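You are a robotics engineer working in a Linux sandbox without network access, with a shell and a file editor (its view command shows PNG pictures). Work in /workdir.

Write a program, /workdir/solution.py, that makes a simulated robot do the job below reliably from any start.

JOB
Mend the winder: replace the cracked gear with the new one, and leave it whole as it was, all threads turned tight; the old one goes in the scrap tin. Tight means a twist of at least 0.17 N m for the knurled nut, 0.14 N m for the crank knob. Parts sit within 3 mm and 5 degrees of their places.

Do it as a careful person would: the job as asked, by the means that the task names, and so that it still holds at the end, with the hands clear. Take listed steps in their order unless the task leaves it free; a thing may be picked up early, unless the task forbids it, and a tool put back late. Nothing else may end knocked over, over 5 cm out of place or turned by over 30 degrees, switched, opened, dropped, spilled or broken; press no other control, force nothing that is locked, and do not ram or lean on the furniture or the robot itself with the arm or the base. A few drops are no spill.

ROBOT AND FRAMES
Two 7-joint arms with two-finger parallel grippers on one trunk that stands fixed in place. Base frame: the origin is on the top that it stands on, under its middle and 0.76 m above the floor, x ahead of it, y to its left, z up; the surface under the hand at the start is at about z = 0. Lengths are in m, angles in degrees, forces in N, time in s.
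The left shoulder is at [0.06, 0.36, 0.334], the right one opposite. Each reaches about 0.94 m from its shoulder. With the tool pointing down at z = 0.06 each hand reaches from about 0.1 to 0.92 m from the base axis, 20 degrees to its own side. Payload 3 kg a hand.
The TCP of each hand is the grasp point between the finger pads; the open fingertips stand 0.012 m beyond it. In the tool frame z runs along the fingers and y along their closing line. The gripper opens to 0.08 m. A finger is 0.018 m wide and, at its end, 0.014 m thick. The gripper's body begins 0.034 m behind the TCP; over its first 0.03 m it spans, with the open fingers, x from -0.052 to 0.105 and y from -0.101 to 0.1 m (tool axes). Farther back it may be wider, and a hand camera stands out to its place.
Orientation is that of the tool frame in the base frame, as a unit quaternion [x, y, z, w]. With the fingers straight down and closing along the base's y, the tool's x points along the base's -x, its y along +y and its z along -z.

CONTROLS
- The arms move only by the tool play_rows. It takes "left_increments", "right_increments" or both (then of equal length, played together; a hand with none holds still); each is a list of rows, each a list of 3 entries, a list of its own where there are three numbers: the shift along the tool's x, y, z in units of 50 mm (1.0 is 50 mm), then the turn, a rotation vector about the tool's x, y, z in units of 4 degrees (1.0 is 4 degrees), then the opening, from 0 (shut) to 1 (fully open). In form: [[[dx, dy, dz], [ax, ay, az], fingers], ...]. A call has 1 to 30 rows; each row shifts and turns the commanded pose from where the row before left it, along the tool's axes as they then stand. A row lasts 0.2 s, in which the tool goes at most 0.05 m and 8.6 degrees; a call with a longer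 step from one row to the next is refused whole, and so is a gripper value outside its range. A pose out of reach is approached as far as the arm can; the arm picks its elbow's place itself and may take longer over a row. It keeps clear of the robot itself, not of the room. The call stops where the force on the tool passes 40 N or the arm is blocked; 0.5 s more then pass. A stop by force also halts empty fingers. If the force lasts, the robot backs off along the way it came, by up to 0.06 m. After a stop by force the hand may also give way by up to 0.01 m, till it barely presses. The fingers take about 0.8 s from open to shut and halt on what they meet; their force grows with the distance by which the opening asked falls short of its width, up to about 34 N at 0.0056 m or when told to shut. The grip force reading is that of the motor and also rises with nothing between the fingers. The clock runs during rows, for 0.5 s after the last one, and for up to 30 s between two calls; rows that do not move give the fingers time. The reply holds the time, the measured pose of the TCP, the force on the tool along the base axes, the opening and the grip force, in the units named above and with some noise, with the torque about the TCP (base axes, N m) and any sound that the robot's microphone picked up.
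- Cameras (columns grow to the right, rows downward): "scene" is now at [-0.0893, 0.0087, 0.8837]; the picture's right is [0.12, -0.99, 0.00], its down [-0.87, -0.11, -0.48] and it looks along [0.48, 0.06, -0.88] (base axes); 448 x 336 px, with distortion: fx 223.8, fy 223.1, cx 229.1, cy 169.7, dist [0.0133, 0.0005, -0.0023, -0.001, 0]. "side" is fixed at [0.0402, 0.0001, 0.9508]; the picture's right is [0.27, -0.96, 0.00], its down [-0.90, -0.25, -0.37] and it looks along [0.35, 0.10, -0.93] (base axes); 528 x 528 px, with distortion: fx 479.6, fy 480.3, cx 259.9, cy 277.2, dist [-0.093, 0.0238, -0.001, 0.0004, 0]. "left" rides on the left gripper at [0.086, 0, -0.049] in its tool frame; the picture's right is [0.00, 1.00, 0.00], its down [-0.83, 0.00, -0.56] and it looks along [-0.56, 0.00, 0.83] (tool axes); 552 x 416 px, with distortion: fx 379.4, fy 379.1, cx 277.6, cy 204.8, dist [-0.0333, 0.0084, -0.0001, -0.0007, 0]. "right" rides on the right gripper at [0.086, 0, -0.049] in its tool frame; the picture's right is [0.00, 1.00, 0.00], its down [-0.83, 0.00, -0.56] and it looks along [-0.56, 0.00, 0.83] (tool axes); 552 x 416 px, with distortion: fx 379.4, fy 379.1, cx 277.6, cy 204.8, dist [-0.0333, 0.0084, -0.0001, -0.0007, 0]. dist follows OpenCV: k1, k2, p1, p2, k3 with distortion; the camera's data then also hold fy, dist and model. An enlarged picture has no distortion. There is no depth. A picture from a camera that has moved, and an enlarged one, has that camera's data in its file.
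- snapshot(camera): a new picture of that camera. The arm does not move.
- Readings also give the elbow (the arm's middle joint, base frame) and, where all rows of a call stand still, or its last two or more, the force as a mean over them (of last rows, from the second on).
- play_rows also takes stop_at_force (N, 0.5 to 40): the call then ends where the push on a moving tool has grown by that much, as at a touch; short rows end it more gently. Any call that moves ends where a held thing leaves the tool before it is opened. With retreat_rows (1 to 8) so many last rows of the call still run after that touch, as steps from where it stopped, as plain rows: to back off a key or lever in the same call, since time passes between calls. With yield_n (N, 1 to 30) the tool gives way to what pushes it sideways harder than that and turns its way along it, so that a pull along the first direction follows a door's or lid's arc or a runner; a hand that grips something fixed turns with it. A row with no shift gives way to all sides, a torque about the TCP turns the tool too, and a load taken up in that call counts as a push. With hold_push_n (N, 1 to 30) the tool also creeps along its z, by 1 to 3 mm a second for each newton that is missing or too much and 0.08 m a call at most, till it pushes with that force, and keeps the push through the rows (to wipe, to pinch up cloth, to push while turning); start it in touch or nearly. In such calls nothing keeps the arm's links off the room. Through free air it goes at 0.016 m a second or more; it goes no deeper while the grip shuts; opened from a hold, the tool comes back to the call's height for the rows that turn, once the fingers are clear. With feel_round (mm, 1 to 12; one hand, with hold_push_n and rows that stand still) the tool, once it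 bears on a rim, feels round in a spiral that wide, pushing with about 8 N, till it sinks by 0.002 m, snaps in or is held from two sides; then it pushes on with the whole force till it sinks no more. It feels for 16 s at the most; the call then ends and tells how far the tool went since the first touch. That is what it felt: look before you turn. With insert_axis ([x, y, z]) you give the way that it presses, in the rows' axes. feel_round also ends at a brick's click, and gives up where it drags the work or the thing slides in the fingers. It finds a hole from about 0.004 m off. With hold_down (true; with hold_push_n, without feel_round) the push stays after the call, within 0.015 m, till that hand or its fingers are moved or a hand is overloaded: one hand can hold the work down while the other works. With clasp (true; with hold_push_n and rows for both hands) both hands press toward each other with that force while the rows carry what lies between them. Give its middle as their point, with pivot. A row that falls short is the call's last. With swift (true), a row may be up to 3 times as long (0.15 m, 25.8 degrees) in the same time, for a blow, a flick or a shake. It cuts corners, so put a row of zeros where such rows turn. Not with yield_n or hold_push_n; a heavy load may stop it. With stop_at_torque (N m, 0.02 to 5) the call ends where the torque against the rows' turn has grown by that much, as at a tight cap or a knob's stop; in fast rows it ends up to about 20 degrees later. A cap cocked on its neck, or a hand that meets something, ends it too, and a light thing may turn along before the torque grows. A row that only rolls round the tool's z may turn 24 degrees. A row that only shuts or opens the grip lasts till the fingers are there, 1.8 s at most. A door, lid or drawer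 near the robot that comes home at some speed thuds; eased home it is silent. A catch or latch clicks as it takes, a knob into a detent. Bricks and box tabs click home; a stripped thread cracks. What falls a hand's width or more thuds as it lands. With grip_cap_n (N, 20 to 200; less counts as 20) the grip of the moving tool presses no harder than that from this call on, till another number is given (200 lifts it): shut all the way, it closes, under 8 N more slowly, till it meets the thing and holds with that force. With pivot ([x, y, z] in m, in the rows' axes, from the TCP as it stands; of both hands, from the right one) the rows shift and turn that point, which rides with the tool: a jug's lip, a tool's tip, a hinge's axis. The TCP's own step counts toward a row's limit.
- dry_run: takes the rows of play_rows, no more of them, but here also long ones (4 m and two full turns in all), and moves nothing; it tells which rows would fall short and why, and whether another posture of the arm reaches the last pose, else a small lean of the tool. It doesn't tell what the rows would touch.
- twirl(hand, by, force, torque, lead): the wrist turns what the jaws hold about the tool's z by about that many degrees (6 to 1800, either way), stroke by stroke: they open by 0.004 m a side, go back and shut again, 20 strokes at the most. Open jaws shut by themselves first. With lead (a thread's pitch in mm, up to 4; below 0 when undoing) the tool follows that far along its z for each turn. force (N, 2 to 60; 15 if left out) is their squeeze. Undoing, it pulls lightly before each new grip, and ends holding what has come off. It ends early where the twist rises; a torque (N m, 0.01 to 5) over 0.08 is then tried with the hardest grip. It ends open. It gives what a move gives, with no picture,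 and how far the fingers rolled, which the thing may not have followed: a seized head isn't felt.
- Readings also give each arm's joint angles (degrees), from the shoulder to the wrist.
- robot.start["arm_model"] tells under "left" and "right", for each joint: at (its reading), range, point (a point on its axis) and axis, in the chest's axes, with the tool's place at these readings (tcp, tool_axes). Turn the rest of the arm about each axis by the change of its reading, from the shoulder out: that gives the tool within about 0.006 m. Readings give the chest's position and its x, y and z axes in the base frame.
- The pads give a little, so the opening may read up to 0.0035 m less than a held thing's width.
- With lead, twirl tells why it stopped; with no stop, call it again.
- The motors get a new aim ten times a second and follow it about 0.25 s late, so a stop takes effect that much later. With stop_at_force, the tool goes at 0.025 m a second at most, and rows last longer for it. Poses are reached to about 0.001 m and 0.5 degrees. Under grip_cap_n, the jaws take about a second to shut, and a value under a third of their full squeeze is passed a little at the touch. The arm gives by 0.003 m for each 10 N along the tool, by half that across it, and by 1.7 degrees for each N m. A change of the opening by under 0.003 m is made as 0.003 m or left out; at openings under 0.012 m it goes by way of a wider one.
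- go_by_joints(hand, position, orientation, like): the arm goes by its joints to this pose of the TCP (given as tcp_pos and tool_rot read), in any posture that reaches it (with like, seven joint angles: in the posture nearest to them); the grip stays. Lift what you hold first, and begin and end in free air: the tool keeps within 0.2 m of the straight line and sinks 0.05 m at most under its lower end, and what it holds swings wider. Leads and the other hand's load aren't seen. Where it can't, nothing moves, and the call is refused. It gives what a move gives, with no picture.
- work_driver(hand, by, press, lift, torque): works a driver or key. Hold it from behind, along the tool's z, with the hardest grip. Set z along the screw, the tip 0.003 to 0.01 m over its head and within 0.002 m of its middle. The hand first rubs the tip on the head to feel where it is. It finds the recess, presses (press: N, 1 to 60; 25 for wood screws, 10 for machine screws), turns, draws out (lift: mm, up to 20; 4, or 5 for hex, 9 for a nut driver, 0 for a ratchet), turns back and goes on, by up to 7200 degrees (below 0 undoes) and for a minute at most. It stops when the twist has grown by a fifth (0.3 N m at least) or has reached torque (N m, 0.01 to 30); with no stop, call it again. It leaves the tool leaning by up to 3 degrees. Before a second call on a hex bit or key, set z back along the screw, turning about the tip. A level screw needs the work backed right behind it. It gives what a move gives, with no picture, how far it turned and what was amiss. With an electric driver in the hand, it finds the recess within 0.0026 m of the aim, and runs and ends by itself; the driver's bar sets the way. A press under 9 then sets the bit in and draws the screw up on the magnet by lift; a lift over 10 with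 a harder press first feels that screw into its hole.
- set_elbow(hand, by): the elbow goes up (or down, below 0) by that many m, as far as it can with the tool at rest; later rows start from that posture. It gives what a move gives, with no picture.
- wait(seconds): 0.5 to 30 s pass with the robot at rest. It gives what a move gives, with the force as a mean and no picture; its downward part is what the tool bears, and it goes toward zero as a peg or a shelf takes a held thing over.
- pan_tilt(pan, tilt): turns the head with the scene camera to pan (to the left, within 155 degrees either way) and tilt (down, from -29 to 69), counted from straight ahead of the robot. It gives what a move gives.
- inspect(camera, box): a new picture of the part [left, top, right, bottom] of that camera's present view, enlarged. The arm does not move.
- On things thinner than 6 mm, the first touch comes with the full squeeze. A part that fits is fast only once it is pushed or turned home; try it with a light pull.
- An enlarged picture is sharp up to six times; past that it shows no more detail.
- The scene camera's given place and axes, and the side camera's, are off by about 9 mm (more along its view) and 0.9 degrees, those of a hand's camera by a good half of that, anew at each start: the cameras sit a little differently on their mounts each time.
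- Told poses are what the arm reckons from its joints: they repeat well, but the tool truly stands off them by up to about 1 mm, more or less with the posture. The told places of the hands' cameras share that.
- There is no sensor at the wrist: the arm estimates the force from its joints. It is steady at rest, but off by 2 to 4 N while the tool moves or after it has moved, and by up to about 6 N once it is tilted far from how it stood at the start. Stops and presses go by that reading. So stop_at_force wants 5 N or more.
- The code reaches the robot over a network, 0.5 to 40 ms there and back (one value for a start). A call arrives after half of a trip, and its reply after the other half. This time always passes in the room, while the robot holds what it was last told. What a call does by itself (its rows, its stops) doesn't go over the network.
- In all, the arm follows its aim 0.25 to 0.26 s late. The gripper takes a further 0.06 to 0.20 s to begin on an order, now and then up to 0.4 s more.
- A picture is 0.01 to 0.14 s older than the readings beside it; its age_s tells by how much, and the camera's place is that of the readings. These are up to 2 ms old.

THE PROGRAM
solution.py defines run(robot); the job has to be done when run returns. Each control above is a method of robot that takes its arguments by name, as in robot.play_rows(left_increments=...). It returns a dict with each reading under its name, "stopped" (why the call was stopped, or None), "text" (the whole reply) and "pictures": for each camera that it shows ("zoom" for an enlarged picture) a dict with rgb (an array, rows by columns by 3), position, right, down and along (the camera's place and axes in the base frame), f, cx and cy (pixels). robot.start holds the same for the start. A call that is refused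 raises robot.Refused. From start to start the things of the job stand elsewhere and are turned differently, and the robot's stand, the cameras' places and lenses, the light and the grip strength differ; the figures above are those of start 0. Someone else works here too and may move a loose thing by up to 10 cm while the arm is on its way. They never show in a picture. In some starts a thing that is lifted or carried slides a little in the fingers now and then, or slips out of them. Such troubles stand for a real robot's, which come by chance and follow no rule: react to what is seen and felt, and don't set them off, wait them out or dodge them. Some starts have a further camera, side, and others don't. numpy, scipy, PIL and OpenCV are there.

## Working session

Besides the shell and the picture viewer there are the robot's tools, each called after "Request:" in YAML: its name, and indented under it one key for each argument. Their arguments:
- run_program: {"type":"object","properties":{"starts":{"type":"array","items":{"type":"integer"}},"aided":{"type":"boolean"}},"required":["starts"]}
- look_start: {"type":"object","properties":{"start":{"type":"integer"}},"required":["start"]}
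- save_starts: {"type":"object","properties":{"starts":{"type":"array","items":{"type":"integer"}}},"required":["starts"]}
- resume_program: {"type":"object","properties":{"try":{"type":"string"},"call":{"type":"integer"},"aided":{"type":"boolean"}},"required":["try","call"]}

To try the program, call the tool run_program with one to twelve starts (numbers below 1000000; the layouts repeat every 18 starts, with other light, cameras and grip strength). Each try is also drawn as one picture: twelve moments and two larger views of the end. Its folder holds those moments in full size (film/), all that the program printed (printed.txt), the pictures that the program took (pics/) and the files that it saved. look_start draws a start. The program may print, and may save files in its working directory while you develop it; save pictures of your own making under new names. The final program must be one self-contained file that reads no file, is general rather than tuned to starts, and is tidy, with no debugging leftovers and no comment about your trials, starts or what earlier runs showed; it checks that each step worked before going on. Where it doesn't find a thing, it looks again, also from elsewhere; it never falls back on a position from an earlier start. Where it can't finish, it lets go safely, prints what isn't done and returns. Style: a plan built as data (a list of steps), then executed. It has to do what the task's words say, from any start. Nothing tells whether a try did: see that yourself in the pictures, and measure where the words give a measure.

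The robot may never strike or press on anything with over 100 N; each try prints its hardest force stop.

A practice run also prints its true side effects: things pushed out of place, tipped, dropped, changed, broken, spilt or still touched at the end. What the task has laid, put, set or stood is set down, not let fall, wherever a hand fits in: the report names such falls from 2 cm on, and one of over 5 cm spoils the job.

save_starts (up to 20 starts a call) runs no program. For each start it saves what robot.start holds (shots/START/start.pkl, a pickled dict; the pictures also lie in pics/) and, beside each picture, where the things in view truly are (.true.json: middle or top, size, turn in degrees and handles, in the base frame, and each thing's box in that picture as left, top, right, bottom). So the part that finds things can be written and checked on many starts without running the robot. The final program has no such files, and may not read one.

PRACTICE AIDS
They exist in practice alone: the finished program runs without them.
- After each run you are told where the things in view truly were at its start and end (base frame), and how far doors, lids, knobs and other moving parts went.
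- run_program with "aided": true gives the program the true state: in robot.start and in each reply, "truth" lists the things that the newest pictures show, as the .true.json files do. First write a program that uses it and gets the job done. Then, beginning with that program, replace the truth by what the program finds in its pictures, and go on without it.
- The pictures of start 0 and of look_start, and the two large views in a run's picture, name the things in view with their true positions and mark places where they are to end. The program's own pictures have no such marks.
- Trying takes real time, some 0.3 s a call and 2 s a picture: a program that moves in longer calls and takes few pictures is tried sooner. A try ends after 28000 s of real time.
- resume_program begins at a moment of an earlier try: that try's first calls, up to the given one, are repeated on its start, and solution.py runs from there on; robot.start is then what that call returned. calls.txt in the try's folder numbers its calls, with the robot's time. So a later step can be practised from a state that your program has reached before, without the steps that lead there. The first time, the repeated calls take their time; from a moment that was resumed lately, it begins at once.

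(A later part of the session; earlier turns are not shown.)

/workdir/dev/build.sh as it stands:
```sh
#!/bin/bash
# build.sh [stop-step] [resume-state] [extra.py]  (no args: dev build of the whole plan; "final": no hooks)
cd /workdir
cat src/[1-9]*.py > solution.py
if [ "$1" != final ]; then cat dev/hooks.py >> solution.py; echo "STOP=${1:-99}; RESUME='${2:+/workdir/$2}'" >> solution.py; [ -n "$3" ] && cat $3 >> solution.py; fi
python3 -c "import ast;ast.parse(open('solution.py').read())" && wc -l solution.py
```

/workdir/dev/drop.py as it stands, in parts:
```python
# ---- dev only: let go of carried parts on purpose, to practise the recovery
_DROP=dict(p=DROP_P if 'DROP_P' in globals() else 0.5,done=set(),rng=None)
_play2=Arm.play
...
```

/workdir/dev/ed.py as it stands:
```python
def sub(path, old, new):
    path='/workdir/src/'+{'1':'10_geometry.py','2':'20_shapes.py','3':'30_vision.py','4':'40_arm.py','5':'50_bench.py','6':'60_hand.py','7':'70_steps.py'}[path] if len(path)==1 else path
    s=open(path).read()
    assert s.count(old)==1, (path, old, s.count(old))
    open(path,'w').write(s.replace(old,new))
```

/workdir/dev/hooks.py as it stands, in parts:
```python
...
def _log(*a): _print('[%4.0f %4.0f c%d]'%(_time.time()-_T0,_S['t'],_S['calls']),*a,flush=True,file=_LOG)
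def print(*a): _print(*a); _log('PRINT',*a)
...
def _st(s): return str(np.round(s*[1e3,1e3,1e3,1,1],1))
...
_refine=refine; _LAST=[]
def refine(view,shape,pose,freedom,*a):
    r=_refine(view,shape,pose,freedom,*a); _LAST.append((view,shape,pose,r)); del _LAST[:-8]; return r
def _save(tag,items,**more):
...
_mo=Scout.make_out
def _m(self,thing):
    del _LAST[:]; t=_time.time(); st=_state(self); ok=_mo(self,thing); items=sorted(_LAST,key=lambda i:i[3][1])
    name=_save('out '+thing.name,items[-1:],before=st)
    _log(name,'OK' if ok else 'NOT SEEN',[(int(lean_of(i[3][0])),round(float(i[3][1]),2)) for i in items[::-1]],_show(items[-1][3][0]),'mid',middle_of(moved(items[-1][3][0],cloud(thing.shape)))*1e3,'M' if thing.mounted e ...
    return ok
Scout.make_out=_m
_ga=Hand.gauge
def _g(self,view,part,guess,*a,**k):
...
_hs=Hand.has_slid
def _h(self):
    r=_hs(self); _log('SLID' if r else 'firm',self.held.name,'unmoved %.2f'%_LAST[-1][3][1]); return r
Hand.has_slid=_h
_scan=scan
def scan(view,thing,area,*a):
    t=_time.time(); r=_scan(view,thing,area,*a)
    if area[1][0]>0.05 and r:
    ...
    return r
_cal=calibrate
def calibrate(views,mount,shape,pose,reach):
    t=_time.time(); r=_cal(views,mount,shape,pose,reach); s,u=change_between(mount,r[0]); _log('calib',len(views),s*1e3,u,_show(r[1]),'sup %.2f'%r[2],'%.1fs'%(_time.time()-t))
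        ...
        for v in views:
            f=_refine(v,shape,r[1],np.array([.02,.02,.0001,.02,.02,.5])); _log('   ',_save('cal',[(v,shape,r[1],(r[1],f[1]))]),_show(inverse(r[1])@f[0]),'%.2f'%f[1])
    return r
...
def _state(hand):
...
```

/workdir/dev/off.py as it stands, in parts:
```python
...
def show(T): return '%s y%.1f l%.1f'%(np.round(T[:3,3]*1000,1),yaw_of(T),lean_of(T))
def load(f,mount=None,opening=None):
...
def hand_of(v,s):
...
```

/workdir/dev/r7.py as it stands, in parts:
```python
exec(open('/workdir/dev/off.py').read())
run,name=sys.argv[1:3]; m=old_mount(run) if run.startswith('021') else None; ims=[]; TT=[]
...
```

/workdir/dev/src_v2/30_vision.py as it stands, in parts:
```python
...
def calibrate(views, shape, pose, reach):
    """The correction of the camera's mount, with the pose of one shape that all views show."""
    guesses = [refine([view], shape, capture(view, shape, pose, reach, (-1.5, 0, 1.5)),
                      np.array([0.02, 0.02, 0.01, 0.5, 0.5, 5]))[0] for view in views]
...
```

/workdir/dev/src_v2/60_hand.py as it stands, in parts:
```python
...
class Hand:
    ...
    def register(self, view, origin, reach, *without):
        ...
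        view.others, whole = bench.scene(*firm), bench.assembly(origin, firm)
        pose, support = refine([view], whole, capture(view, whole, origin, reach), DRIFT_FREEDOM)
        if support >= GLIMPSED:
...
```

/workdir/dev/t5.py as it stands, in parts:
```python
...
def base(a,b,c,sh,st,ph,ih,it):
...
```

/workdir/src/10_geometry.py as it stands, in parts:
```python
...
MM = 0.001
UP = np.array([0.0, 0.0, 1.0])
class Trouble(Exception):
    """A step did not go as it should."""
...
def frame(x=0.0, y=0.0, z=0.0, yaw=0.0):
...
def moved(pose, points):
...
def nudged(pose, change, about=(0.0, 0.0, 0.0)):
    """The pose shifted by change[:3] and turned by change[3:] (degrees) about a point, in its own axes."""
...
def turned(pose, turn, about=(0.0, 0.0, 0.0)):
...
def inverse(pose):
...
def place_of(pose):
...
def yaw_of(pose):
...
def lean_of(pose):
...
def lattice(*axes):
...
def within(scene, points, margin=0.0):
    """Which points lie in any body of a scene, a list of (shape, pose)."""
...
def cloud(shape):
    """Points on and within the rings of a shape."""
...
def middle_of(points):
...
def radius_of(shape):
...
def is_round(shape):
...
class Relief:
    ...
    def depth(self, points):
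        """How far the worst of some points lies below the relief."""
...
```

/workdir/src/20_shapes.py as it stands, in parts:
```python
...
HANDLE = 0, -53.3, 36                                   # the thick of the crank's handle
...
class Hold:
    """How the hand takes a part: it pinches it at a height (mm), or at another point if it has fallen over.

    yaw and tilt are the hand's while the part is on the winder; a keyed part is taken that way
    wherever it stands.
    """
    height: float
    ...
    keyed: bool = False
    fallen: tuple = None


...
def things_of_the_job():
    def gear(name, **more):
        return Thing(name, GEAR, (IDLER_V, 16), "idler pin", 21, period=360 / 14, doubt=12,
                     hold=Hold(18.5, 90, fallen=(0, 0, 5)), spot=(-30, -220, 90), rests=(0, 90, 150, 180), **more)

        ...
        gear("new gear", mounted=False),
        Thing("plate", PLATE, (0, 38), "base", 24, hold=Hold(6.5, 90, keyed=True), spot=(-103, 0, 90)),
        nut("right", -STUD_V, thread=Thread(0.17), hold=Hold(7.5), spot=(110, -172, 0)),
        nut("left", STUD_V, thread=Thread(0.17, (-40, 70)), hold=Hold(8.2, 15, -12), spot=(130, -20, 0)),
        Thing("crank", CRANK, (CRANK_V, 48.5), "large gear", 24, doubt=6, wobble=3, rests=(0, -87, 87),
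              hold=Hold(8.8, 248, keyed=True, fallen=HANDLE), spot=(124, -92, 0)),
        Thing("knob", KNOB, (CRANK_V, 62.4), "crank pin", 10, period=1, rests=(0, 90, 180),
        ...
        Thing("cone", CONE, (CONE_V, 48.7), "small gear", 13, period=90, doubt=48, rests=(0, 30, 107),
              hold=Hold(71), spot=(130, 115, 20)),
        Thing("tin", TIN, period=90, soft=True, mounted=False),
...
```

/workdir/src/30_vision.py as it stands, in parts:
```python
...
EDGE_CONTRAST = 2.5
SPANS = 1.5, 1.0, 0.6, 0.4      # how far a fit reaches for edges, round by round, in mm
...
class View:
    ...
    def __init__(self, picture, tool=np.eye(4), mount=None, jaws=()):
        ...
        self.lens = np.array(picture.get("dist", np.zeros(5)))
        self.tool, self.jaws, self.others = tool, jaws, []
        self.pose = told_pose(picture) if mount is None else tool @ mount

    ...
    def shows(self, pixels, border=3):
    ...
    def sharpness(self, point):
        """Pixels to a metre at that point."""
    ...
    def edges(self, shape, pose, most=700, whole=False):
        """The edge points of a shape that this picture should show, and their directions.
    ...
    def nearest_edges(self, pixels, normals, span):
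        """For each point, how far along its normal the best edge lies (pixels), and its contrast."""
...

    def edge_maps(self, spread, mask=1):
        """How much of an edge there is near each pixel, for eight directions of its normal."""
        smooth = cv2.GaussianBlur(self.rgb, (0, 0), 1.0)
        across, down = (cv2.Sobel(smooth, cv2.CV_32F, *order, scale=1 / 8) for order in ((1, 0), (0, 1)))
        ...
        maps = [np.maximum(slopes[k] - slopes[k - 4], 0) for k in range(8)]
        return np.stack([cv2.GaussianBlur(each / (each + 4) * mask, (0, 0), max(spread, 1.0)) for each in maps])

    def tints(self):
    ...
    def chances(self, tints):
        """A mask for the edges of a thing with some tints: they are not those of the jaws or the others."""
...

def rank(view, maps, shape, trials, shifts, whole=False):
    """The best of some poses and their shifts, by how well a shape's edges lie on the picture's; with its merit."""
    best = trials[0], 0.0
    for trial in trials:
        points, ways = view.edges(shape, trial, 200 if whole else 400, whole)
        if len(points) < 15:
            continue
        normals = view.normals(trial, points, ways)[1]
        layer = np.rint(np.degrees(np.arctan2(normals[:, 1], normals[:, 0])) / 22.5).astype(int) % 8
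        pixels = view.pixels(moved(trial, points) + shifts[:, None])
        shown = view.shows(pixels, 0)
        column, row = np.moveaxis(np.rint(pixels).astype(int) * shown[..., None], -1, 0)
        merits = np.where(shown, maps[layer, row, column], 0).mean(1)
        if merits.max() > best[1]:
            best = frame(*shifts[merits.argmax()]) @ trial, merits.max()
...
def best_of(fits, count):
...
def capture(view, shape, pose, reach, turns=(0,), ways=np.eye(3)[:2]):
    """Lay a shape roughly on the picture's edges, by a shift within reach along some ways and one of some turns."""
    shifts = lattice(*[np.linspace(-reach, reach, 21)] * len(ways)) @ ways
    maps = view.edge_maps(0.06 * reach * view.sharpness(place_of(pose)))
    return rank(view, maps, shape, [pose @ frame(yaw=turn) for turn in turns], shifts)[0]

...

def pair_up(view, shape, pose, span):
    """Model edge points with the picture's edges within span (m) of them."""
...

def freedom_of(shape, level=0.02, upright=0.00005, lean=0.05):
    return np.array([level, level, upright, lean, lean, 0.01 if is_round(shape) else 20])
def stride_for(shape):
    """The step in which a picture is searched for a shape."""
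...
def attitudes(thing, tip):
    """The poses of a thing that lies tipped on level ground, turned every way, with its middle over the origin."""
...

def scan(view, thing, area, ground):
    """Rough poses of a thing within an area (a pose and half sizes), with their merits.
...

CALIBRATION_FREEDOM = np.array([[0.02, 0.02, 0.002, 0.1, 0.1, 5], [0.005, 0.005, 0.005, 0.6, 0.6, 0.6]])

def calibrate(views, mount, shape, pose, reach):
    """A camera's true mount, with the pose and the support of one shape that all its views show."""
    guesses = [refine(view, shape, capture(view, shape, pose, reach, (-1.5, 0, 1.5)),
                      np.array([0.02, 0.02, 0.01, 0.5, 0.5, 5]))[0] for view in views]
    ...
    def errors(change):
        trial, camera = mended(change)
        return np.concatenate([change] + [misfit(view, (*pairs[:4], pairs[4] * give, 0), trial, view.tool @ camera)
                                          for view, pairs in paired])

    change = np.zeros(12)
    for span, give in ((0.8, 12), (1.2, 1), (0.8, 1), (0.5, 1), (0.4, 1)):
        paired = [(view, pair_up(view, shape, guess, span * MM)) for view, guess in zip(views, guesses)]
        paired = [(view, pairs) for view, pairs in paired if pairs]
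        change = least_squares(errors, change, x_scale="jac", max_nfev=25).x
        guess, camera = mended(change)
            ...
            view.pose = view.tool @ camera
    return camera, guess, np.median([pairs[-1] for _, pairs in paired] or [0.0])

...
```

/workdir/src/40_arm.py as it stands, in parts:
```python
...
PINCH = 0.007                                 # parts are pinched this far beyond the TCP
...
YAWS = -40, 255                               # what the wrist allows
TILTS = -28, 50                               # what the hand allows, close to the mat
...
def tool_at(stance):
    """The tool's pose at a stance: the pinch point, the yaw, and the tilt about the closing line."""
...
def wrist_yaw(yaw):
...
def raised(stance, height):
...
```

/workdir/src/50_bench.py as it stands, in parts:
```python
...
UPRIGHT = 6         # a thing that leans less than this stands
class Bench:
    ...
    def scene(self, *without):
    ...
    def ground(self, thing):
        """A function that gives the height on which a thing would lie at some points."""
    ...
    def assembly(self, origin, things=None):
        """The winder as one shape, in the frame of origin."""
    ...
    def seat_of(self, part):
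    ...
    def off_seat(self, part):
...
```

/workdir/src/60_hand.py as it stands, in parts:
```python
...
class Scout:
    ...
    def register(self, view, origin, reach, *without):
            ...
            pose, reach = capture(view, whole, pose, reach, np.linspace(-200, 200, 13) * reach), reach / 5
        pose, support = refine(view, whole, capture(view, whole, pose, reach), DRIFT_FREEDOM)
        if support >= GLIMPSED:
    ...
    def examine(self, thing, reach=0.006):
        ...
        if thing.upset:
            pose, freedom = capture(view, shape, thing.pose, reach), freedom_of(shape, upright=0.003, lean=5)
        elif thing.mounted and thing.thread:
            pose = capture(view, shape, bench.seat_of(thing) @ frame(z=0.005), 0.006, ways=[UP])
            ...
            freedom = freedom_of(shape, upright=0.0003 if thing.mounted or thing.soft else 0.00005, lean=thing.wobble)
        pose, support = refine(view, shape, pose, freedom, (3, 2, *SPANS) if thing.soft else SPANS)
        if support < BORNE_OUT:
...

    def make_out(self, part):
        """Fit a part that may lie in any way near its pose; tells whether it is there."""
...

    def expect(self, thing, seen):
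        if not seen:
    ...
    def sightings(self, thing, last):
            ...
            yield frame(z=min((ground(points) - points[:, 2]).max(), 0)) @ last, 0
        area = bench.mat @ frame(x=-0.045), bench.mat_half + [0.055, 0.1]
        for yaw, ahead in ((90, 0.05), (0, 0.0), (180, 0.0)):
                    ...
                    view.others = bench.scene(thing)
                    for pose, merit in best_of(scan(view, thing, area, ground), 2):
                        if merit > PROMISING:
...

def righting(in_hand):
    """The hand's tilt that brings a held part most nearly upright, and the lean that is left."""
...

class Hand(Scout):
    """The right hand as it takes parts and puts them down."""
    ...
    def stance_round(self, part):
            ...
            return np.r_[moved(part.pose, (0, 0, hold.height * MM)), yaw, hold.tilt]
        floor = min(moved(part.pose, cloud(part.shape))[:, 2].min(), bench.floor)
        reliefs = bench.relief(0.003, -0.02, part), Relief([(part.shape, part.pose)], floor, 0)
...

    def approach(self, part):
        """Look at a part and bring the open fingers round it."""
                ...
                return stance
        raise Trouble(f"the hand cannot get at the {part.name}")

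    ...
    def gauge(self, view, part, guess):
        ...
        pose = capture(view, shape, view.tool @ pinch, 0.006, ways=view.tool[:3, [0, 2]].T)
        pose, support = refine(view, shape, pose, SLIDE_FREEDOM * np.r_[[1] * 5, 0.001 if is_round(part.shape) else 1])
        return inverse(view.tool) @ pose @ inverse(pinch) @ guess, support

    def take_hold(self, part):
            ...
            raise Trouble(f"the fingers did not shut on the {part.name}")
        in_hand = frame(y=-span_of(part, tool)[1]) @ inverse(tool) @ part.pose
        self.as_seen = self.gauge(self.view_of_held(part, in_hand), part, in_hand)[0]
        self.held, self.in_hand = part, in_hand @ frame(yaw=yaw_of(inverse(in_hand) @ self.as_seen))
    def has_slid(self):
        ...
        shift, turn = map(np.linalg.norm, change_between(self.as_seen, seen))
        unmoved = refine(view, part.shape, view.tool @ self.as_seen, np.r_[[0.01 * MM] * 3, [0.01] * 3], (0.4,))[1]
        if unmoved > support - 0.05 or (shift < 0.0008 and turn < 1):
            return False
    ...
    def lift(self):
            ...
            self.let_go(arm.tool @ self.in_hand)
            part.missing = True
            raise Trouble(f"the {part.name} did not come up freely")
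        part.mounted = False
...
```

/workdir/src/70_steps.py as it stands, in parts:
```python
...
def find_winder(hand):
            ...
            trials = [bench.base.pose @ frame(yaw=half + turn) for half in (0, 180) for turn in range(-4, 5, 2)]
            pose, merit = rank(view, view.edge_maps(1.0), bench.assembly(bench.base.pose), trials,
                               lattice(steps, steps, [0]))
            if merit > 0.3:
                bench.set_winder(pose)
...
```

View /tmp/m.png

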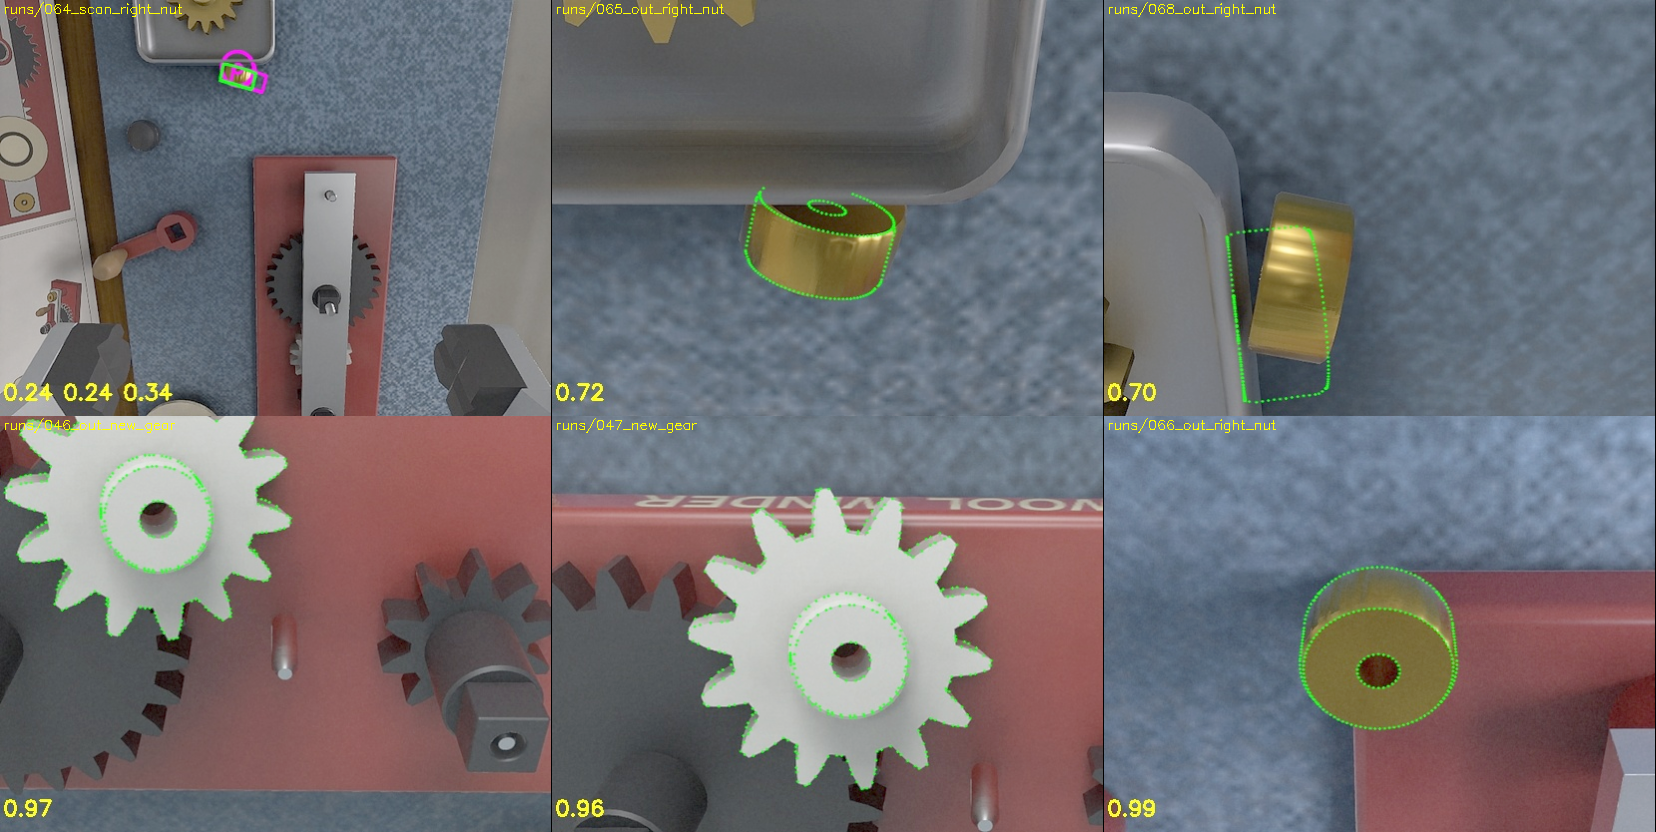

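```bash
cd /workdir && rm -rf dev/src_v3 && cp -r src dev/src_v3 && cat > /tmp/e2.py <<'EOF'
exec(open('/workdir/dev/ed.py').read())
# ---- vision: several views
sub('3','''        self.tool, self.jaws, self.others = tool, jaws, []
''','''        self.tool, self.jaws, self.others, self.maps = tool, jaws, [], None
''')
sub('3','''    def edge_maps(self, spread, mask=1):
        """How much of an edge there is near each pixel, for eight directions of its normal."""
''','''    def map_edges(self, spread, mask=1):
        """Note how much of an edge there is near each pixel, for eight directions of its normal."""
''')
sub('3','''        return np.stack([cv2.GaussianBlur(each / (each + 4) * mask, (0, 0), max(spread, 1.0)) for each in maps])
''','''        self.maps = np.stack([cv2.GaussianBlur(each / (each + 4) * mask, (0, 0), max(spread, 1.0)) for each in maps])

    def merits(self, shape, pose, shifts, whole):
        """How well a shape's edges lie on the mapped ones, for each of some shifts of its pose."""
        points, ways = self.edges(shape, pose, 200 if whole else 400, whole)
        if len(points) < 15:
            return np.zeros(len(shifts))
        normals = self.normals(pose, points, ways)[1]
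        layer = np.rint(np.degrees(np.arctan2(normals[:, 1], normals[:, 0])) / 22.5).astype(int) % 8
        pixels = self.pixels(moved(pose, points) + shifts[:, None])
        shown = self.shows(pixels, 0)
        column, row = np.moveaxis(np.rint(pixels).astype(int) * shown[..., None], -1, 0)
        return np.where(shown, self.maps[layer, row, column], 0).mean(1)
''')
sub('3','''def rank(view, maps, shape, trials, shifts, whole=False):
    """The best of some poses and their shifts, by how well a shape's edges lie on the picture's; with its merit."""
    best = trials[0], 0.0
    for trial in trials:
        points, ways = view.edges(shape, trial, 200 if whole else 400, whole)
        if len(points) < 15:
            continue
        normals = view.normals(trial, points, ways)[1]
        layer = np.rint(np.degrees(np.arctan2(normals[:, 1], normals[:, 0])) / 22.5).astype(int) % 8
        pixels = view.pixels(moved(trial, points) + shifts[:, None])
        shown = view.shows(pixels, 0)
        column, row = np.moveaxis(np.rint(pixels).astype(int) * shown[..., None], -1, 0)
        merits = np.where(shown, maps[layer, row, column], 0).mean(1)
''','''def rank(views, shape, trials, shifts, whole=False):
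    """The best of some poses of a shape and their shifts, with its merit."""
    best = trials[0], 0.0
    for trial in trials:
        merits = np.mean([view.merits(shape, trial, shifts, whole) for view in views], 0)
''')
sub('3','''    maps = view.edge_maps(0.06 * reach * view.sharpness(place_of(pose)))
    return rank(view, maps, shape,''','''    view.map_edges(0.06 * reach * view.sharpness(place_of(pose)))
    return rank([view], shape,''')
s=open('/workdir/src/30_vision.py').read()
a=s.index('def pair_up'); b=s.index('def freedom_of')
s=s[:a]+'''class Pairs:
    """The edge points of a shape, each with the edge that a view shows within span (m) of it."""

    def __init__(self, view, shape, pose, span):
        self.view = view
        self.points, ways = view.edges(shape, pose)
        if not self:
            return
        pixels, self.normals = view.normals(pose, self.points, ways)
        scale = view.sharpness(moved(pose, self.points.mean(0)))
        offsets, contrast = view.nearest_edges(pixels, self.normals, max(span * scale, 1.5))
        self.goals, self.tolerance = (pixels * self.normals).sum(1) + offsets, max(0.3 * span * scale, 0.5)
        self.weights = contrast ** 2 / (contrast ** 2 + (2 * EDGE_CONTRAST) ** 2)
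        self.borne_out = (contrast > EDGE_CONTRAST) & (np.abs(offsets) < max(0.3 * MM * scale, 0.8))

    def __bool__(self):
        return len(self.points) >= 15

    def misfit(self, pose, camera=None, give=1):
        across = (self.view.pixels(moved(pose, self.points), camera) * self.normals).sum(1)
        errors = (across - self.goals) / (self.tolerance * give)
        return np.sign(errors) * np.sqrt(self.weights * np.log1p(errors ** 2) / 2)


def pair_up(views, shape, pose, span):
    return list(filter(None, (Pairs(view, shape, pose, span * MM) for view in views)))


def support_of(views, shape, pose):
    """The share of a shape's edges that some views bear out."""
    paired = pair_up(views, shape, pose, 0.4)
    return np.concatenate([pairs.borne_out for pairs in paired]).mean() if paired else 0.0


def refine(views, shape, pose, freedom, spans=SPANS):
    """Fit a shape's pose to the edges in some views, and tell its support; freedom is its give in its six ways."""
    def errors(change):
        return np.concatenate([change, *(pairs.misfit(nudged(pose, change * freedom)) for pairs in paired)])

    change = np.zeros(6)
    for span in spans:
        paired = pair_up(views, shape, nudged(pose, change * freedom), span)
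        change = least_squares(errors, change, x_scale="jac", max_nfev=15).x
    pose = nudged(pose, change * freedom)
    return pose, support_of(views, shape, pose)


'''+s[b:]
a=s.index('def scan('); b=s.index('CALIBRATION_FREEDOM =')
s=s[:a]+'''def scan(views, thing, area, ground):
    """Rough poses of a thing within an area (a pose and half sizes), with their merits.

    ground gives the height on which it would lie at some points; the area's third size counts from there.
    """
    (middle, half), step = area, stride_for(thing.shape)
    for view in views:
        view.map_edges(0.6 * step * view.sharpness(place_of(middle)), view.chances(thing.tints))
    rests = [attitudes(thing, tip) for tip in (thing.rests if thing.upset else (0,))]
    lines = [np.arange(-each, each + step / 2, step) for each in half[:2]]
    found = []
    for tile in product(*[np.array_split(line, len(line) // 22 + 1) for line in lines]):
        places = moved(middle, lattice(*tile, [0]))
        places[:, 2] = ground(places)
        places = np.vstack([places + UP * height for height in np.arange(-half[2], half[2] + step, 2 * step)])
        centre = places.mean(0)
        if views[0].shows(views[0].pixels(places)).any():
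            found += [rank(views, thing.shape, [frame(*centre) @ pose for pose in poses], places - centre, True)
                      for poses in rests]
    return found


def polish(views, thing, poses):
    """The best fit, in all six ways, that can be reached from some rough poses by ever finer trials."""
    shape, points, masks = thing.shape, cloud(thing.shape), [view.chances(thing.tints) for view in views]
    middle, step = middle_of(points), 1.5 * stride_for(shape)
    levers = np.sqrt(((points - middle) ** 2 @ (1 - np.eye(3))).max(0))
    swings = lattice([-1, 0, 1], [-1, 0, 1], [0] if is_round(shape) else [-1, 0, 1]) * np.degrees(1.5 / levers)
    shifts = lattice(*[np.linspace(-1.5, 1.5, 5)] * 3)
    while step > 0.0007:
        for view, mask in zip(views, masks):
            view.map_edges(0.4 * step * view.sharpness(place_of(poses[0])), mask)
        poses = [rank(views, shape, [turned(pose, swing * step, middle) for swing in swings], shifts * step, True)[0]
                 for pose in poses]
        step *= 0.7
    return best_of([refine(views, shape, pose, freedom_of(shape, upright=0.02, lean=20)) for pose in poses], 1)[0]


'''+s[b:]
open('/workdir/src/30_vision.py','w').write(s)
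sub('3','''    guesses = [refine(view, shape,''','''    guesses = [refine([view], shape,''')
sub('3','''        return np.concatenate([change] + [misfit(view, (*pairs[:4], pairs[4] * give, 0), trial, view.tool @ camera)
                                          for view, pairs in paired])
''','''        return np.concatenate([change, *(pairs.misfit(trial, pairs.view.tool @ camera, give) for pairs in paired)])
''')
sub('3','''        paired = [(view, pair_up(view, shape, guess, span * MM)) for view, guess in zip(views, guesses)]
        paired = [(view, pairs) for view, pairs in paired if pairs]
''','''        paired = [pairs for view, guess in zip(views, guesses) for pairs in pair_up([view], shape, guess, span)]
''')
sub('3','''    return camera, guess, np.median([pairs[-1] for _, pairs in paired] or [0.0])''','''    return camera, guess, support_of(views, shape, guess)''')
# ---- steps
sub('7','''            pose, merit = rank(view, view.edge_maps(1.0), bench.assembly(bench.base.pose), trials,
                               lattice(steps, steps, [0]))
''','''            view.map_edges(1.0)
            pose, merit = rank([view], bench.assembly(bench.base.pose), trials, lattice(steps, steps, [0]))
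''')
# ---- scout
sub('6','pose, support = refine(view, whole,','pose, support = refine([view], whole,')
sub('6','''            pose, freedom = capture(view, shape, thing.pose, reach), freedom_of(shape, upright=0.003, lean=5)
''','''            pose, freedom = capture(view, shape, thing.pose, 0.003), freedom_of(shape, 0.0005, 0.0005, 1)
''')
sub('6','pose, support = refine(view, shape, pose, freedom, (3,','pose, support = refine([view], shape, pose, freedom, (3,')
s=open('/workdir/src/60_hand.py').read()
a=s.index('    def make_out('); b=s.index('    def expect(')
s=s[:a]+'''    def hover_over(self, thing, *yaws):
        """Go to where the camera sees a loose thing well, at the first of some yaws that is in reach."""
        points = moved(thing.pose, cloud(thing.shape))
        over = np.r_[middle_of(points)[:2], points[:, 2].max() + max(HOVER, 1.2 * radius_of(thing.shape))]
        self.travel(*[np.r_[over, wrist_yaw(yaw), tilt] for tilt in (0, 20) for yaw in yaws], opening=0.08)

    def make_out(self, part):
        """Fit a part that may lie in any way near its pose to views from three sides; tells whether it is there."""
        bench, points, views = self.bench, moved(part.pose, cloud(part.shape)), []
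        for yaw in sorted((0, 105, 210), key=lambda yaw: abs(yaw - self.arm.stance[3])):
            with suppress(OutOfReach):
                self.hover_over(part, yaw, yaw + 30, yaw - 30)
                views.append(self.photograph(points, 0.025))
                views[-1].others = bench.scene(part)
        if not views:
            return False
        found = scan(views, part, (frame(*middle_of(points)), (0.02, 0.02, 0.008)), bench.ground(part))
        poses = [part.pose, *(pose for pose, _ in found)]
        if bench.off_seat(part)[0] < 0.015:
            poses.append(bench.seat_of(part))
        pose, support = polish(views, part, poses)
        if support >= BORNE_OUT:
            part.pose = pose
            bench.judge(part)
        return support >= BORNE_OUT

    def look_closely(self, thing, yaw=0):
        """Measure a loose thing's pose from above it; tells whether it is there."""
        if thing.upset:
            return self.make_out(thing)
        with suppress(OutOfReach):
            self.hover_over(thing, yaw, yaw + 60, yaw - 60, yaw + 180)
            return self.examine(thing, 0.012)
        return False

'''+s[b:]
a=s.index('def righting('); b=s.index('class Hand(')
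s=s[:a]+'''def skew_of(in_hand):
    """The turn by which flat jaws bring a part's axis square to their closing line, or along it."""
    axis = in_hand[:3, 2]
    goal = axis * ([0, 1, 0] if abs(axis[1]) > 0.7 else [1, 0, 1])
    return np.degrees(np.cross(axis, goal) / np.linalg.norm(goal))


def squared(in_hand):
    pinch = frame(z=PINCH)
    return turned(pinch, skew_of(in_hand)) @ inverse(pinch) @ in_hand


def righting(in_hand):
    """The hand's tilt that brings a held part most nearly upright, and the lean that is left."""
    tilt = np.clip(np.degrees(np.arctan2(in_hand[0, 2], -in_hand[2, 2])), *TILTS)
    return tilt, lean_of(tool_at(np.r_[0, 0, 0, 0, tilt]) @ in_hand)


def brushes(part, body):
    """Whether some points of the hand meet a part as they come straight down to where they are."""
    points = moved(part.pose, cloud(part.shape))
    body = body[((body < points.max(0)) & (body > points.min(0) - UP)).all(1)]
    path = body[:, None] + np.arange(0, np.ptp(points[:, 2]), 0.002)[:, None] * UP
    return within([(part.shape, part.pose)], path.reshape(-1, 3)).any()


def grasps(part, first):
    """The stances in which a loose part might be taken, the best first; first is the yaw to begin with."""
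    hold, axis = part.hold, part.pose[:3, 2]
    if lean_of(part.pose) > UPRIGHT:
        first = np.degrees(np.arctan2(axis[1], axis[0]))
    all_round = wrist_yaw(first + np.array([0, -30, 30, -60, 60, -90, 90, -120, 120, -150, 150, 180]))
    keyed = wrist_yaw(hold.yaw + yaw_of(part.pose) + np.array([0, 180]))
    places, tilts = [((0, 0, hold.height), keyed if hold.keyed else all_round)], hold.tilt + np.array([0, 12, 20])
    if part.upset:
        places, tilts = places + [(point, all_round) for point in hold.others], (0, 12, -12, 24, -26, 36, 48)
    ranked = []
    for (point, yaws), tilt in product(places, tilts):
        for yaw in yaws[(yaws >= YAWS[0]) & (yaws <= YAWS[1])]:
            stance = np.r_[moved(part.pose, np.array(point) * MM), yaw, tilt]
            in_hand = inverse(tool_at(stance)) @ part.pose
            skew, lean = np.linalg.norm(skew_of(in_hand)), righting(squared(in_hand))[1]
            for share in (0, 0.5, -0.5, 1, -1) if part.upset else (0,):
                aside = tool_at(stance)[:3, 0] * share * hold.leeway * MM
                if skew < 20:
                    ranked.append((round(lean / 15 + skew / 8 + 2 * abs(share)), stance + np.r_[aside, 0, 0]))
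    return [stance for _, stance in sorted(ranked, key=lambda each: each[0])]


'''+s[b:]
a=s.index('        floor = min(moved(part.pose'); b=s.index('    def approach(')
s=s[:a]+'''        floor, unreached = min(moved(part.pose, cloud(part.shape))[:, 2].min() - bench.floor, 0), []
        reliefs = [bench.relief(margin, floor, part) for margin in (0.003, 0.001)]
        for relief, stance in product(reliefs, grasps(part, part.spot[2] + bench.yaw)):
            opening = span_of(part, tool_at(stance))[0] + SLACK
            body = moved(tool_at(stance), self.body(opening))
            rise = max(relief.depth(body) + 0.0005, 0)
            stance, posture = raised(stance, rise), tuple(stance[3:])
            if opening > 0.08 or rise > (0.0035 if part.upset else 0.0006) or posture in unreached:
                continue
            if not brushes(part, body + UP * rise):
                if self.route(raised(stance, HOVER), stance):
                    return stance
                unreached.append(posture)
        return None

'''+s[b:]
open('/workdir/src/60_hand.py','w').write(s)
sub('6','area = bench.mat @ frame(x=-0.045), bench.mat_half + [0.055, 0.1]','area = bench.mat @ frame(x=-0.045), np.r_[bench.mat_half + [0.055, 0.1], 0]')
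sub('6','best_of(scan(view, thing,','best_of(scan([view], thing,')
sub('6','''        pose, support = refine(view, shape, pose, SLIDE_FREEDOM * np.r_[[1] * 5, 0.001 if is_round(part.shape) else 1])
''','''        spin = 0.001 if is_round(part.shape) else 1
        pose, support = refine([view], shape, pose, SLIDE_FREEDOM * [1, 1, 1, 1, 1, spin])
''')
sub('6','''        unmoved = refine(view, part.shape, view.tool @ self.as_seen, np.r_[[0.01 * MM] * 3, [0.01] * 3], (0.4,))[1]
        if unmoved > support - 0.05 or''','''        if support_of([view], part.shape, view.tool @ self.as_seen) > support - 0.05 or''')
sub('6','''        in_hand = frame(y=-span_of(part, tool)[1]) @ inverse(tool) @ part.pose
''','''        in_hand = squared(frame(y=-span_of(part, tool)[1]) @ inverse(tool) @ part.pose)
''')
sub('6','''        raise Trouble(f"the hand cannot get at the {part.name}")''','''        part.missing = True
        raise Trouble(f"the hand cannot get at the {part.name}")''')
# ---- holds
sub('2','''    """How the hand takes a part: it pinches it at a height (mm), or at another point if it has fallen over.

    yaw and tilt are the hand's while the part is on the winder; a keyed part is taken that way
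    wherever it stands.
    """''','''    """How the hand takes a part: it pinches it at a height (mm).

    yaw and tilt are the hand's while the part is on the winder; a keyed part is taken that way
    wherever it stands. One that has fallen may be taken at other points too, or up to leeway aside.
    """''')
sub('2','    fallen: tuple = None\n','    others: tuple = ()\n    leeway: float = 6.0\n')
sub('2','hold=Hold(18.5, 90, fallen=(0, 0, 5))','hold=Hold(18.5, 90, others=[(0, 0, 5)])')
sub('2','keyed=True, fallen=HANDLE)','keyed=True, others=[HANDLE])')
sub('2','''"base", 24, hold=Hold(6.5, 90, keyed=True), spot=(-103, 0, 90)),''','''"base", 24,
              hold=Hold(6.5, 90, keyed=True, leeway=30), spot=(-103, 0, 90)),''')
sub('2','hold=Hold(71), spot','hold=Hold(71, others=[(0, 0, 84), (0, 0, 50)]), spot')
EOF
python3 /tmp/e2.py && grep -n "edge_maps\|misfit(\|refine(\|scan(\|rank(" src/* | cut -c1-170
```

```text
src/30_vision.py:141:def rank(views, shape, trials, shifts, whole=False):
src/30_vision.py:159:    return rank([view], shape, [pose @ frame(yaw=turn) for turn in turns], shifts)[0]
src/30_vision.py:186:    def misfit(self, pose, camera=None, give=1):
src/30_vision.py:202:def refine(views, shape, pose, freedom, spans=SPANS):
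src/30_vision.py:205:        return np.concatenate([change, *(pairs.misfit(nudged(pose, change * freedom)) for pairs in paired)])
src/30_vision.py:236:def scan(views, thing, area, ground):
src/30_vision.py:253:            found += [rank(views, thing.shape, [frame(*centre) @ pose for pose in poses], places - centre, True)
src/30_vision.py:268:        poses = [rank(views, shape, [turned(pose, swing * step, middle) for swing in swings], shifts * step, True)[0]
src/30_vision.py:271:    return best_of([refine(views, shape, pose, freedom_of(shape, upright=0.02, lean=20)) for pose in poses], 1)[0]
src/30_vision.py:279:    guesses = [refine([view], shape, capture(view, shape, pose, reach, (-1.5, 0, 1.5)),
src/30_vision.py:287:        return np.concatenate([change, *(pairs.misfit(trial, pairs.view.tool @ camera, give) for pairs in paired)])
src/60_hand.py:103:        pose, support = refine([view], whole, capture(view, whole, pose, reach), DRIFT_FREEDOM)
src/60_hand.py:126:        pose, support = refine([view], shape, pose, freedom, (3, 2, *SPANS) if thing.soft else SPANS)
src/60_hand.py:151:        found = scan(views, part, (frame(*middle_of(points)), (0.02, 0.02, 0.008)), bench.ground(part))
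src/60_hand.py:188:                    for pose, merit in best_of(scan([view], thing, area, ground), 2):
src/60_hand.py:330:        pose, support = refine([view], shape, pose, SLIDE_FREEDOM * [1, 1, 1, 1, 1, spin])
src/70_steps.py:38:            pose, merit = rank([view], bench.assembly(bench.base.pose), trials, lattice(steps, steps, [0]))
```

```bash
cd /workdir && cat > /tmp/e3.py <<'EOF'
exec(open('/workdir/dev/ed.py').read())
H='/workdir/dev/hooks.py'
sub(H,'''def refine(view,shape,pose,freedom,*a):
    r=_refine(view,shape,pose,freedom,*a); _LAST.append((view,shape,pose,r)); del _LAST[:-8]; return r''','''def refine(views,shape,pose,freedom,*a):
    r=_refine(views,shape,pose,freedom,*a); _LAST.append((views[0],shape,pose,r)); del _LAST[:-12]; _S['views']=views; return r''')
sub(H,'''    del _LAST[:]; t=_time.time(); st=_state(self); ok=_mo(self,thing); items=sorted(_LAST,key=lambda i:i[3][1])
    name=_save('out '+thing.name,items[-1:],before=st)
''','''    del _LAST[:]; t=_time.time(); st=_state(self); ok=_mo(self,thing); items=sorted(_LAST,key=lambda i:i[3][1])
    if not items: _log('NO VIEWS'); return ok
    n=_S['n']
    for j,v in enumerate(_S['views']):
        _S['n']=n; name=_save('out%d '%j+thing.name,[(v,*items[-1][1:])],before=st)
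''')
sub(H,'''    r=_hs(self); _log('SLID' if r else 'firm',self.held.name,'unmoved %.2f'%_LAST[-1][3][1]); return r''','''    r=_hs(self); _log('SLID' if r else 'firm',self.held.name); return r''')
sub(H,'''def scan(view,thing,area,*a):
    t=_time.time(); r=_scan(view,thing,area,*a)''','''def scan(views,thing,area,*a):
    t=_time.time(); r=_scan(views,thing,area,*a); view=views[0]''')
sub(H,"f=_refine(v,shape,r[1],","f=_refine([v],shape,r[1],")
sub(H,"_cal=calibrate\n",'''_sr=Hand.stance_round
def _s(self,part):
    t=_time.time(); r=_sr(self,part)
    if part.upset or r is None: _log('ROUND',part.name,None if r is None else _st(r),'' if r is None else 'w%.1f left %.0f'%(span_of(part,tool_at(r))[0]*1e3,righting(squared(inverse(tool_at(r))@part.pose))[1]),'%.1fs'%(_time.time()-t))
    return r
Hand.stance_round=_s
_cal=calibrate
''')
sub('/workdir/dev/drop.py',"else 0.5","else 0.4")
EOF
python3 /tmp/e3.py && dev/build.sh 99 "" dev/drop.py && cat > dev/r8.py <<'EOF'
exec(open('/workdir/dev/off.py').read())
# grasp planning on a saved state
v,d=load(sys.argv[1]); name=sys.argv[2]; h=hand_of(v,d['state']); t=h.bench.things[name]; h.route=lambda *a,**k:True
if len(sys.argv)>3: t.pose=eval(sys.argv[3])
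print(show(t.pose),t.upset,len(grasps(t,0))); t0=time.time(); r=h.stance_round(t); print(r if r is None else r*[1e3,1e3,1e3,1,1],time.time()-t0)
if r is not None: print(span_of(t,tool_at(r)),righting(squared(inverse(tool_at(r))@t.pose)))
EOF
python3 dev/r8.py runs/022_start10/047_new_gear.pkl "new gear"; python3 dev/r8.py runs/022_start0/069_right_nut.pkl "right nut" "turned(frame(0.4213,-0.0417,0.0205,77),(0,90,0))"; python3 dev/r8.py runs/022_start7/067_right_nut.pkl "right nut";  for n in crank plate cone knob "left nut"; do python3 dev/r8.py runs/022_start10/047_new_gear.pkl "$n"; done
```

```text
1872 solution.py
[319.  173.   32.2] y17.2 l17.1 True 700
[315.34 176.99  49.93 132.05   0.  ] 0.09607815742492676
(np.float64(0.02), np.float64(0.0)) (np.float64(-17.06499145683272), np.float64(8.537736462515939e-07))
[421.3 -41.7  20.5] y77.0 l90.0 True 105
[424.34 -28.55  20.5   77.     0.  ] 0.35860419273376465
(np.float64(0.0245), np.float64(0.0)) (np.float64(-28.0), np.float64(62.0))
[357.4 -22.2  23.6] y-0.0 l0.2 True 350
[357.39 -22.14  32.38   0.14   0.  ] 0.05125260353088379
(np.float64(0.025), np.float64(0.0)) (np.float64(-0.16565662139178206), np.float64(1.4787793334710982e-06))
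[479.2  87.5   8.4] y112.3 l2.2 False 6
[479.54  87.66  17.19   0.31   0.  ] 0.022431373596191406
(np.float64(0.032), np.float64(0.0)) (np.float64(-1.930617443520539), np.float64(5.918197322291172e-05))
[251.  180.7   8.4] y-0.2 l0.0 False 3
None 0.03487753868103027
[485.5 295.4   8.5] y19.5 l0.0 False 30
[485.51 295.41  79.48  18.98   0.  ] 0.028601884841918945
(np.float64(0.0365), np.float64(0.0)) (np.float64(-7.016709298534876e-15), np.float64(0.0))
[500.9   8.2   8.4] y119.9 l0.0 False 30
[500.89   8.23  15.4   -1.02   0.  ] 0.12578821182250977
(np.float64(0.0245), np.float64(0.0)) (np.float64(-7.016709298534876e-15), np.float64(0.0))
[491.  158.7   8.5] y-70.0 l0.0 False 30
[491.04 158.69  16.65  -1.02 -12.  ] 0.028041839599609375
(np.float64(0.0245), np.float64(0.0)) (np.float64(-11.999999999999995), np.float64(0.0))
```

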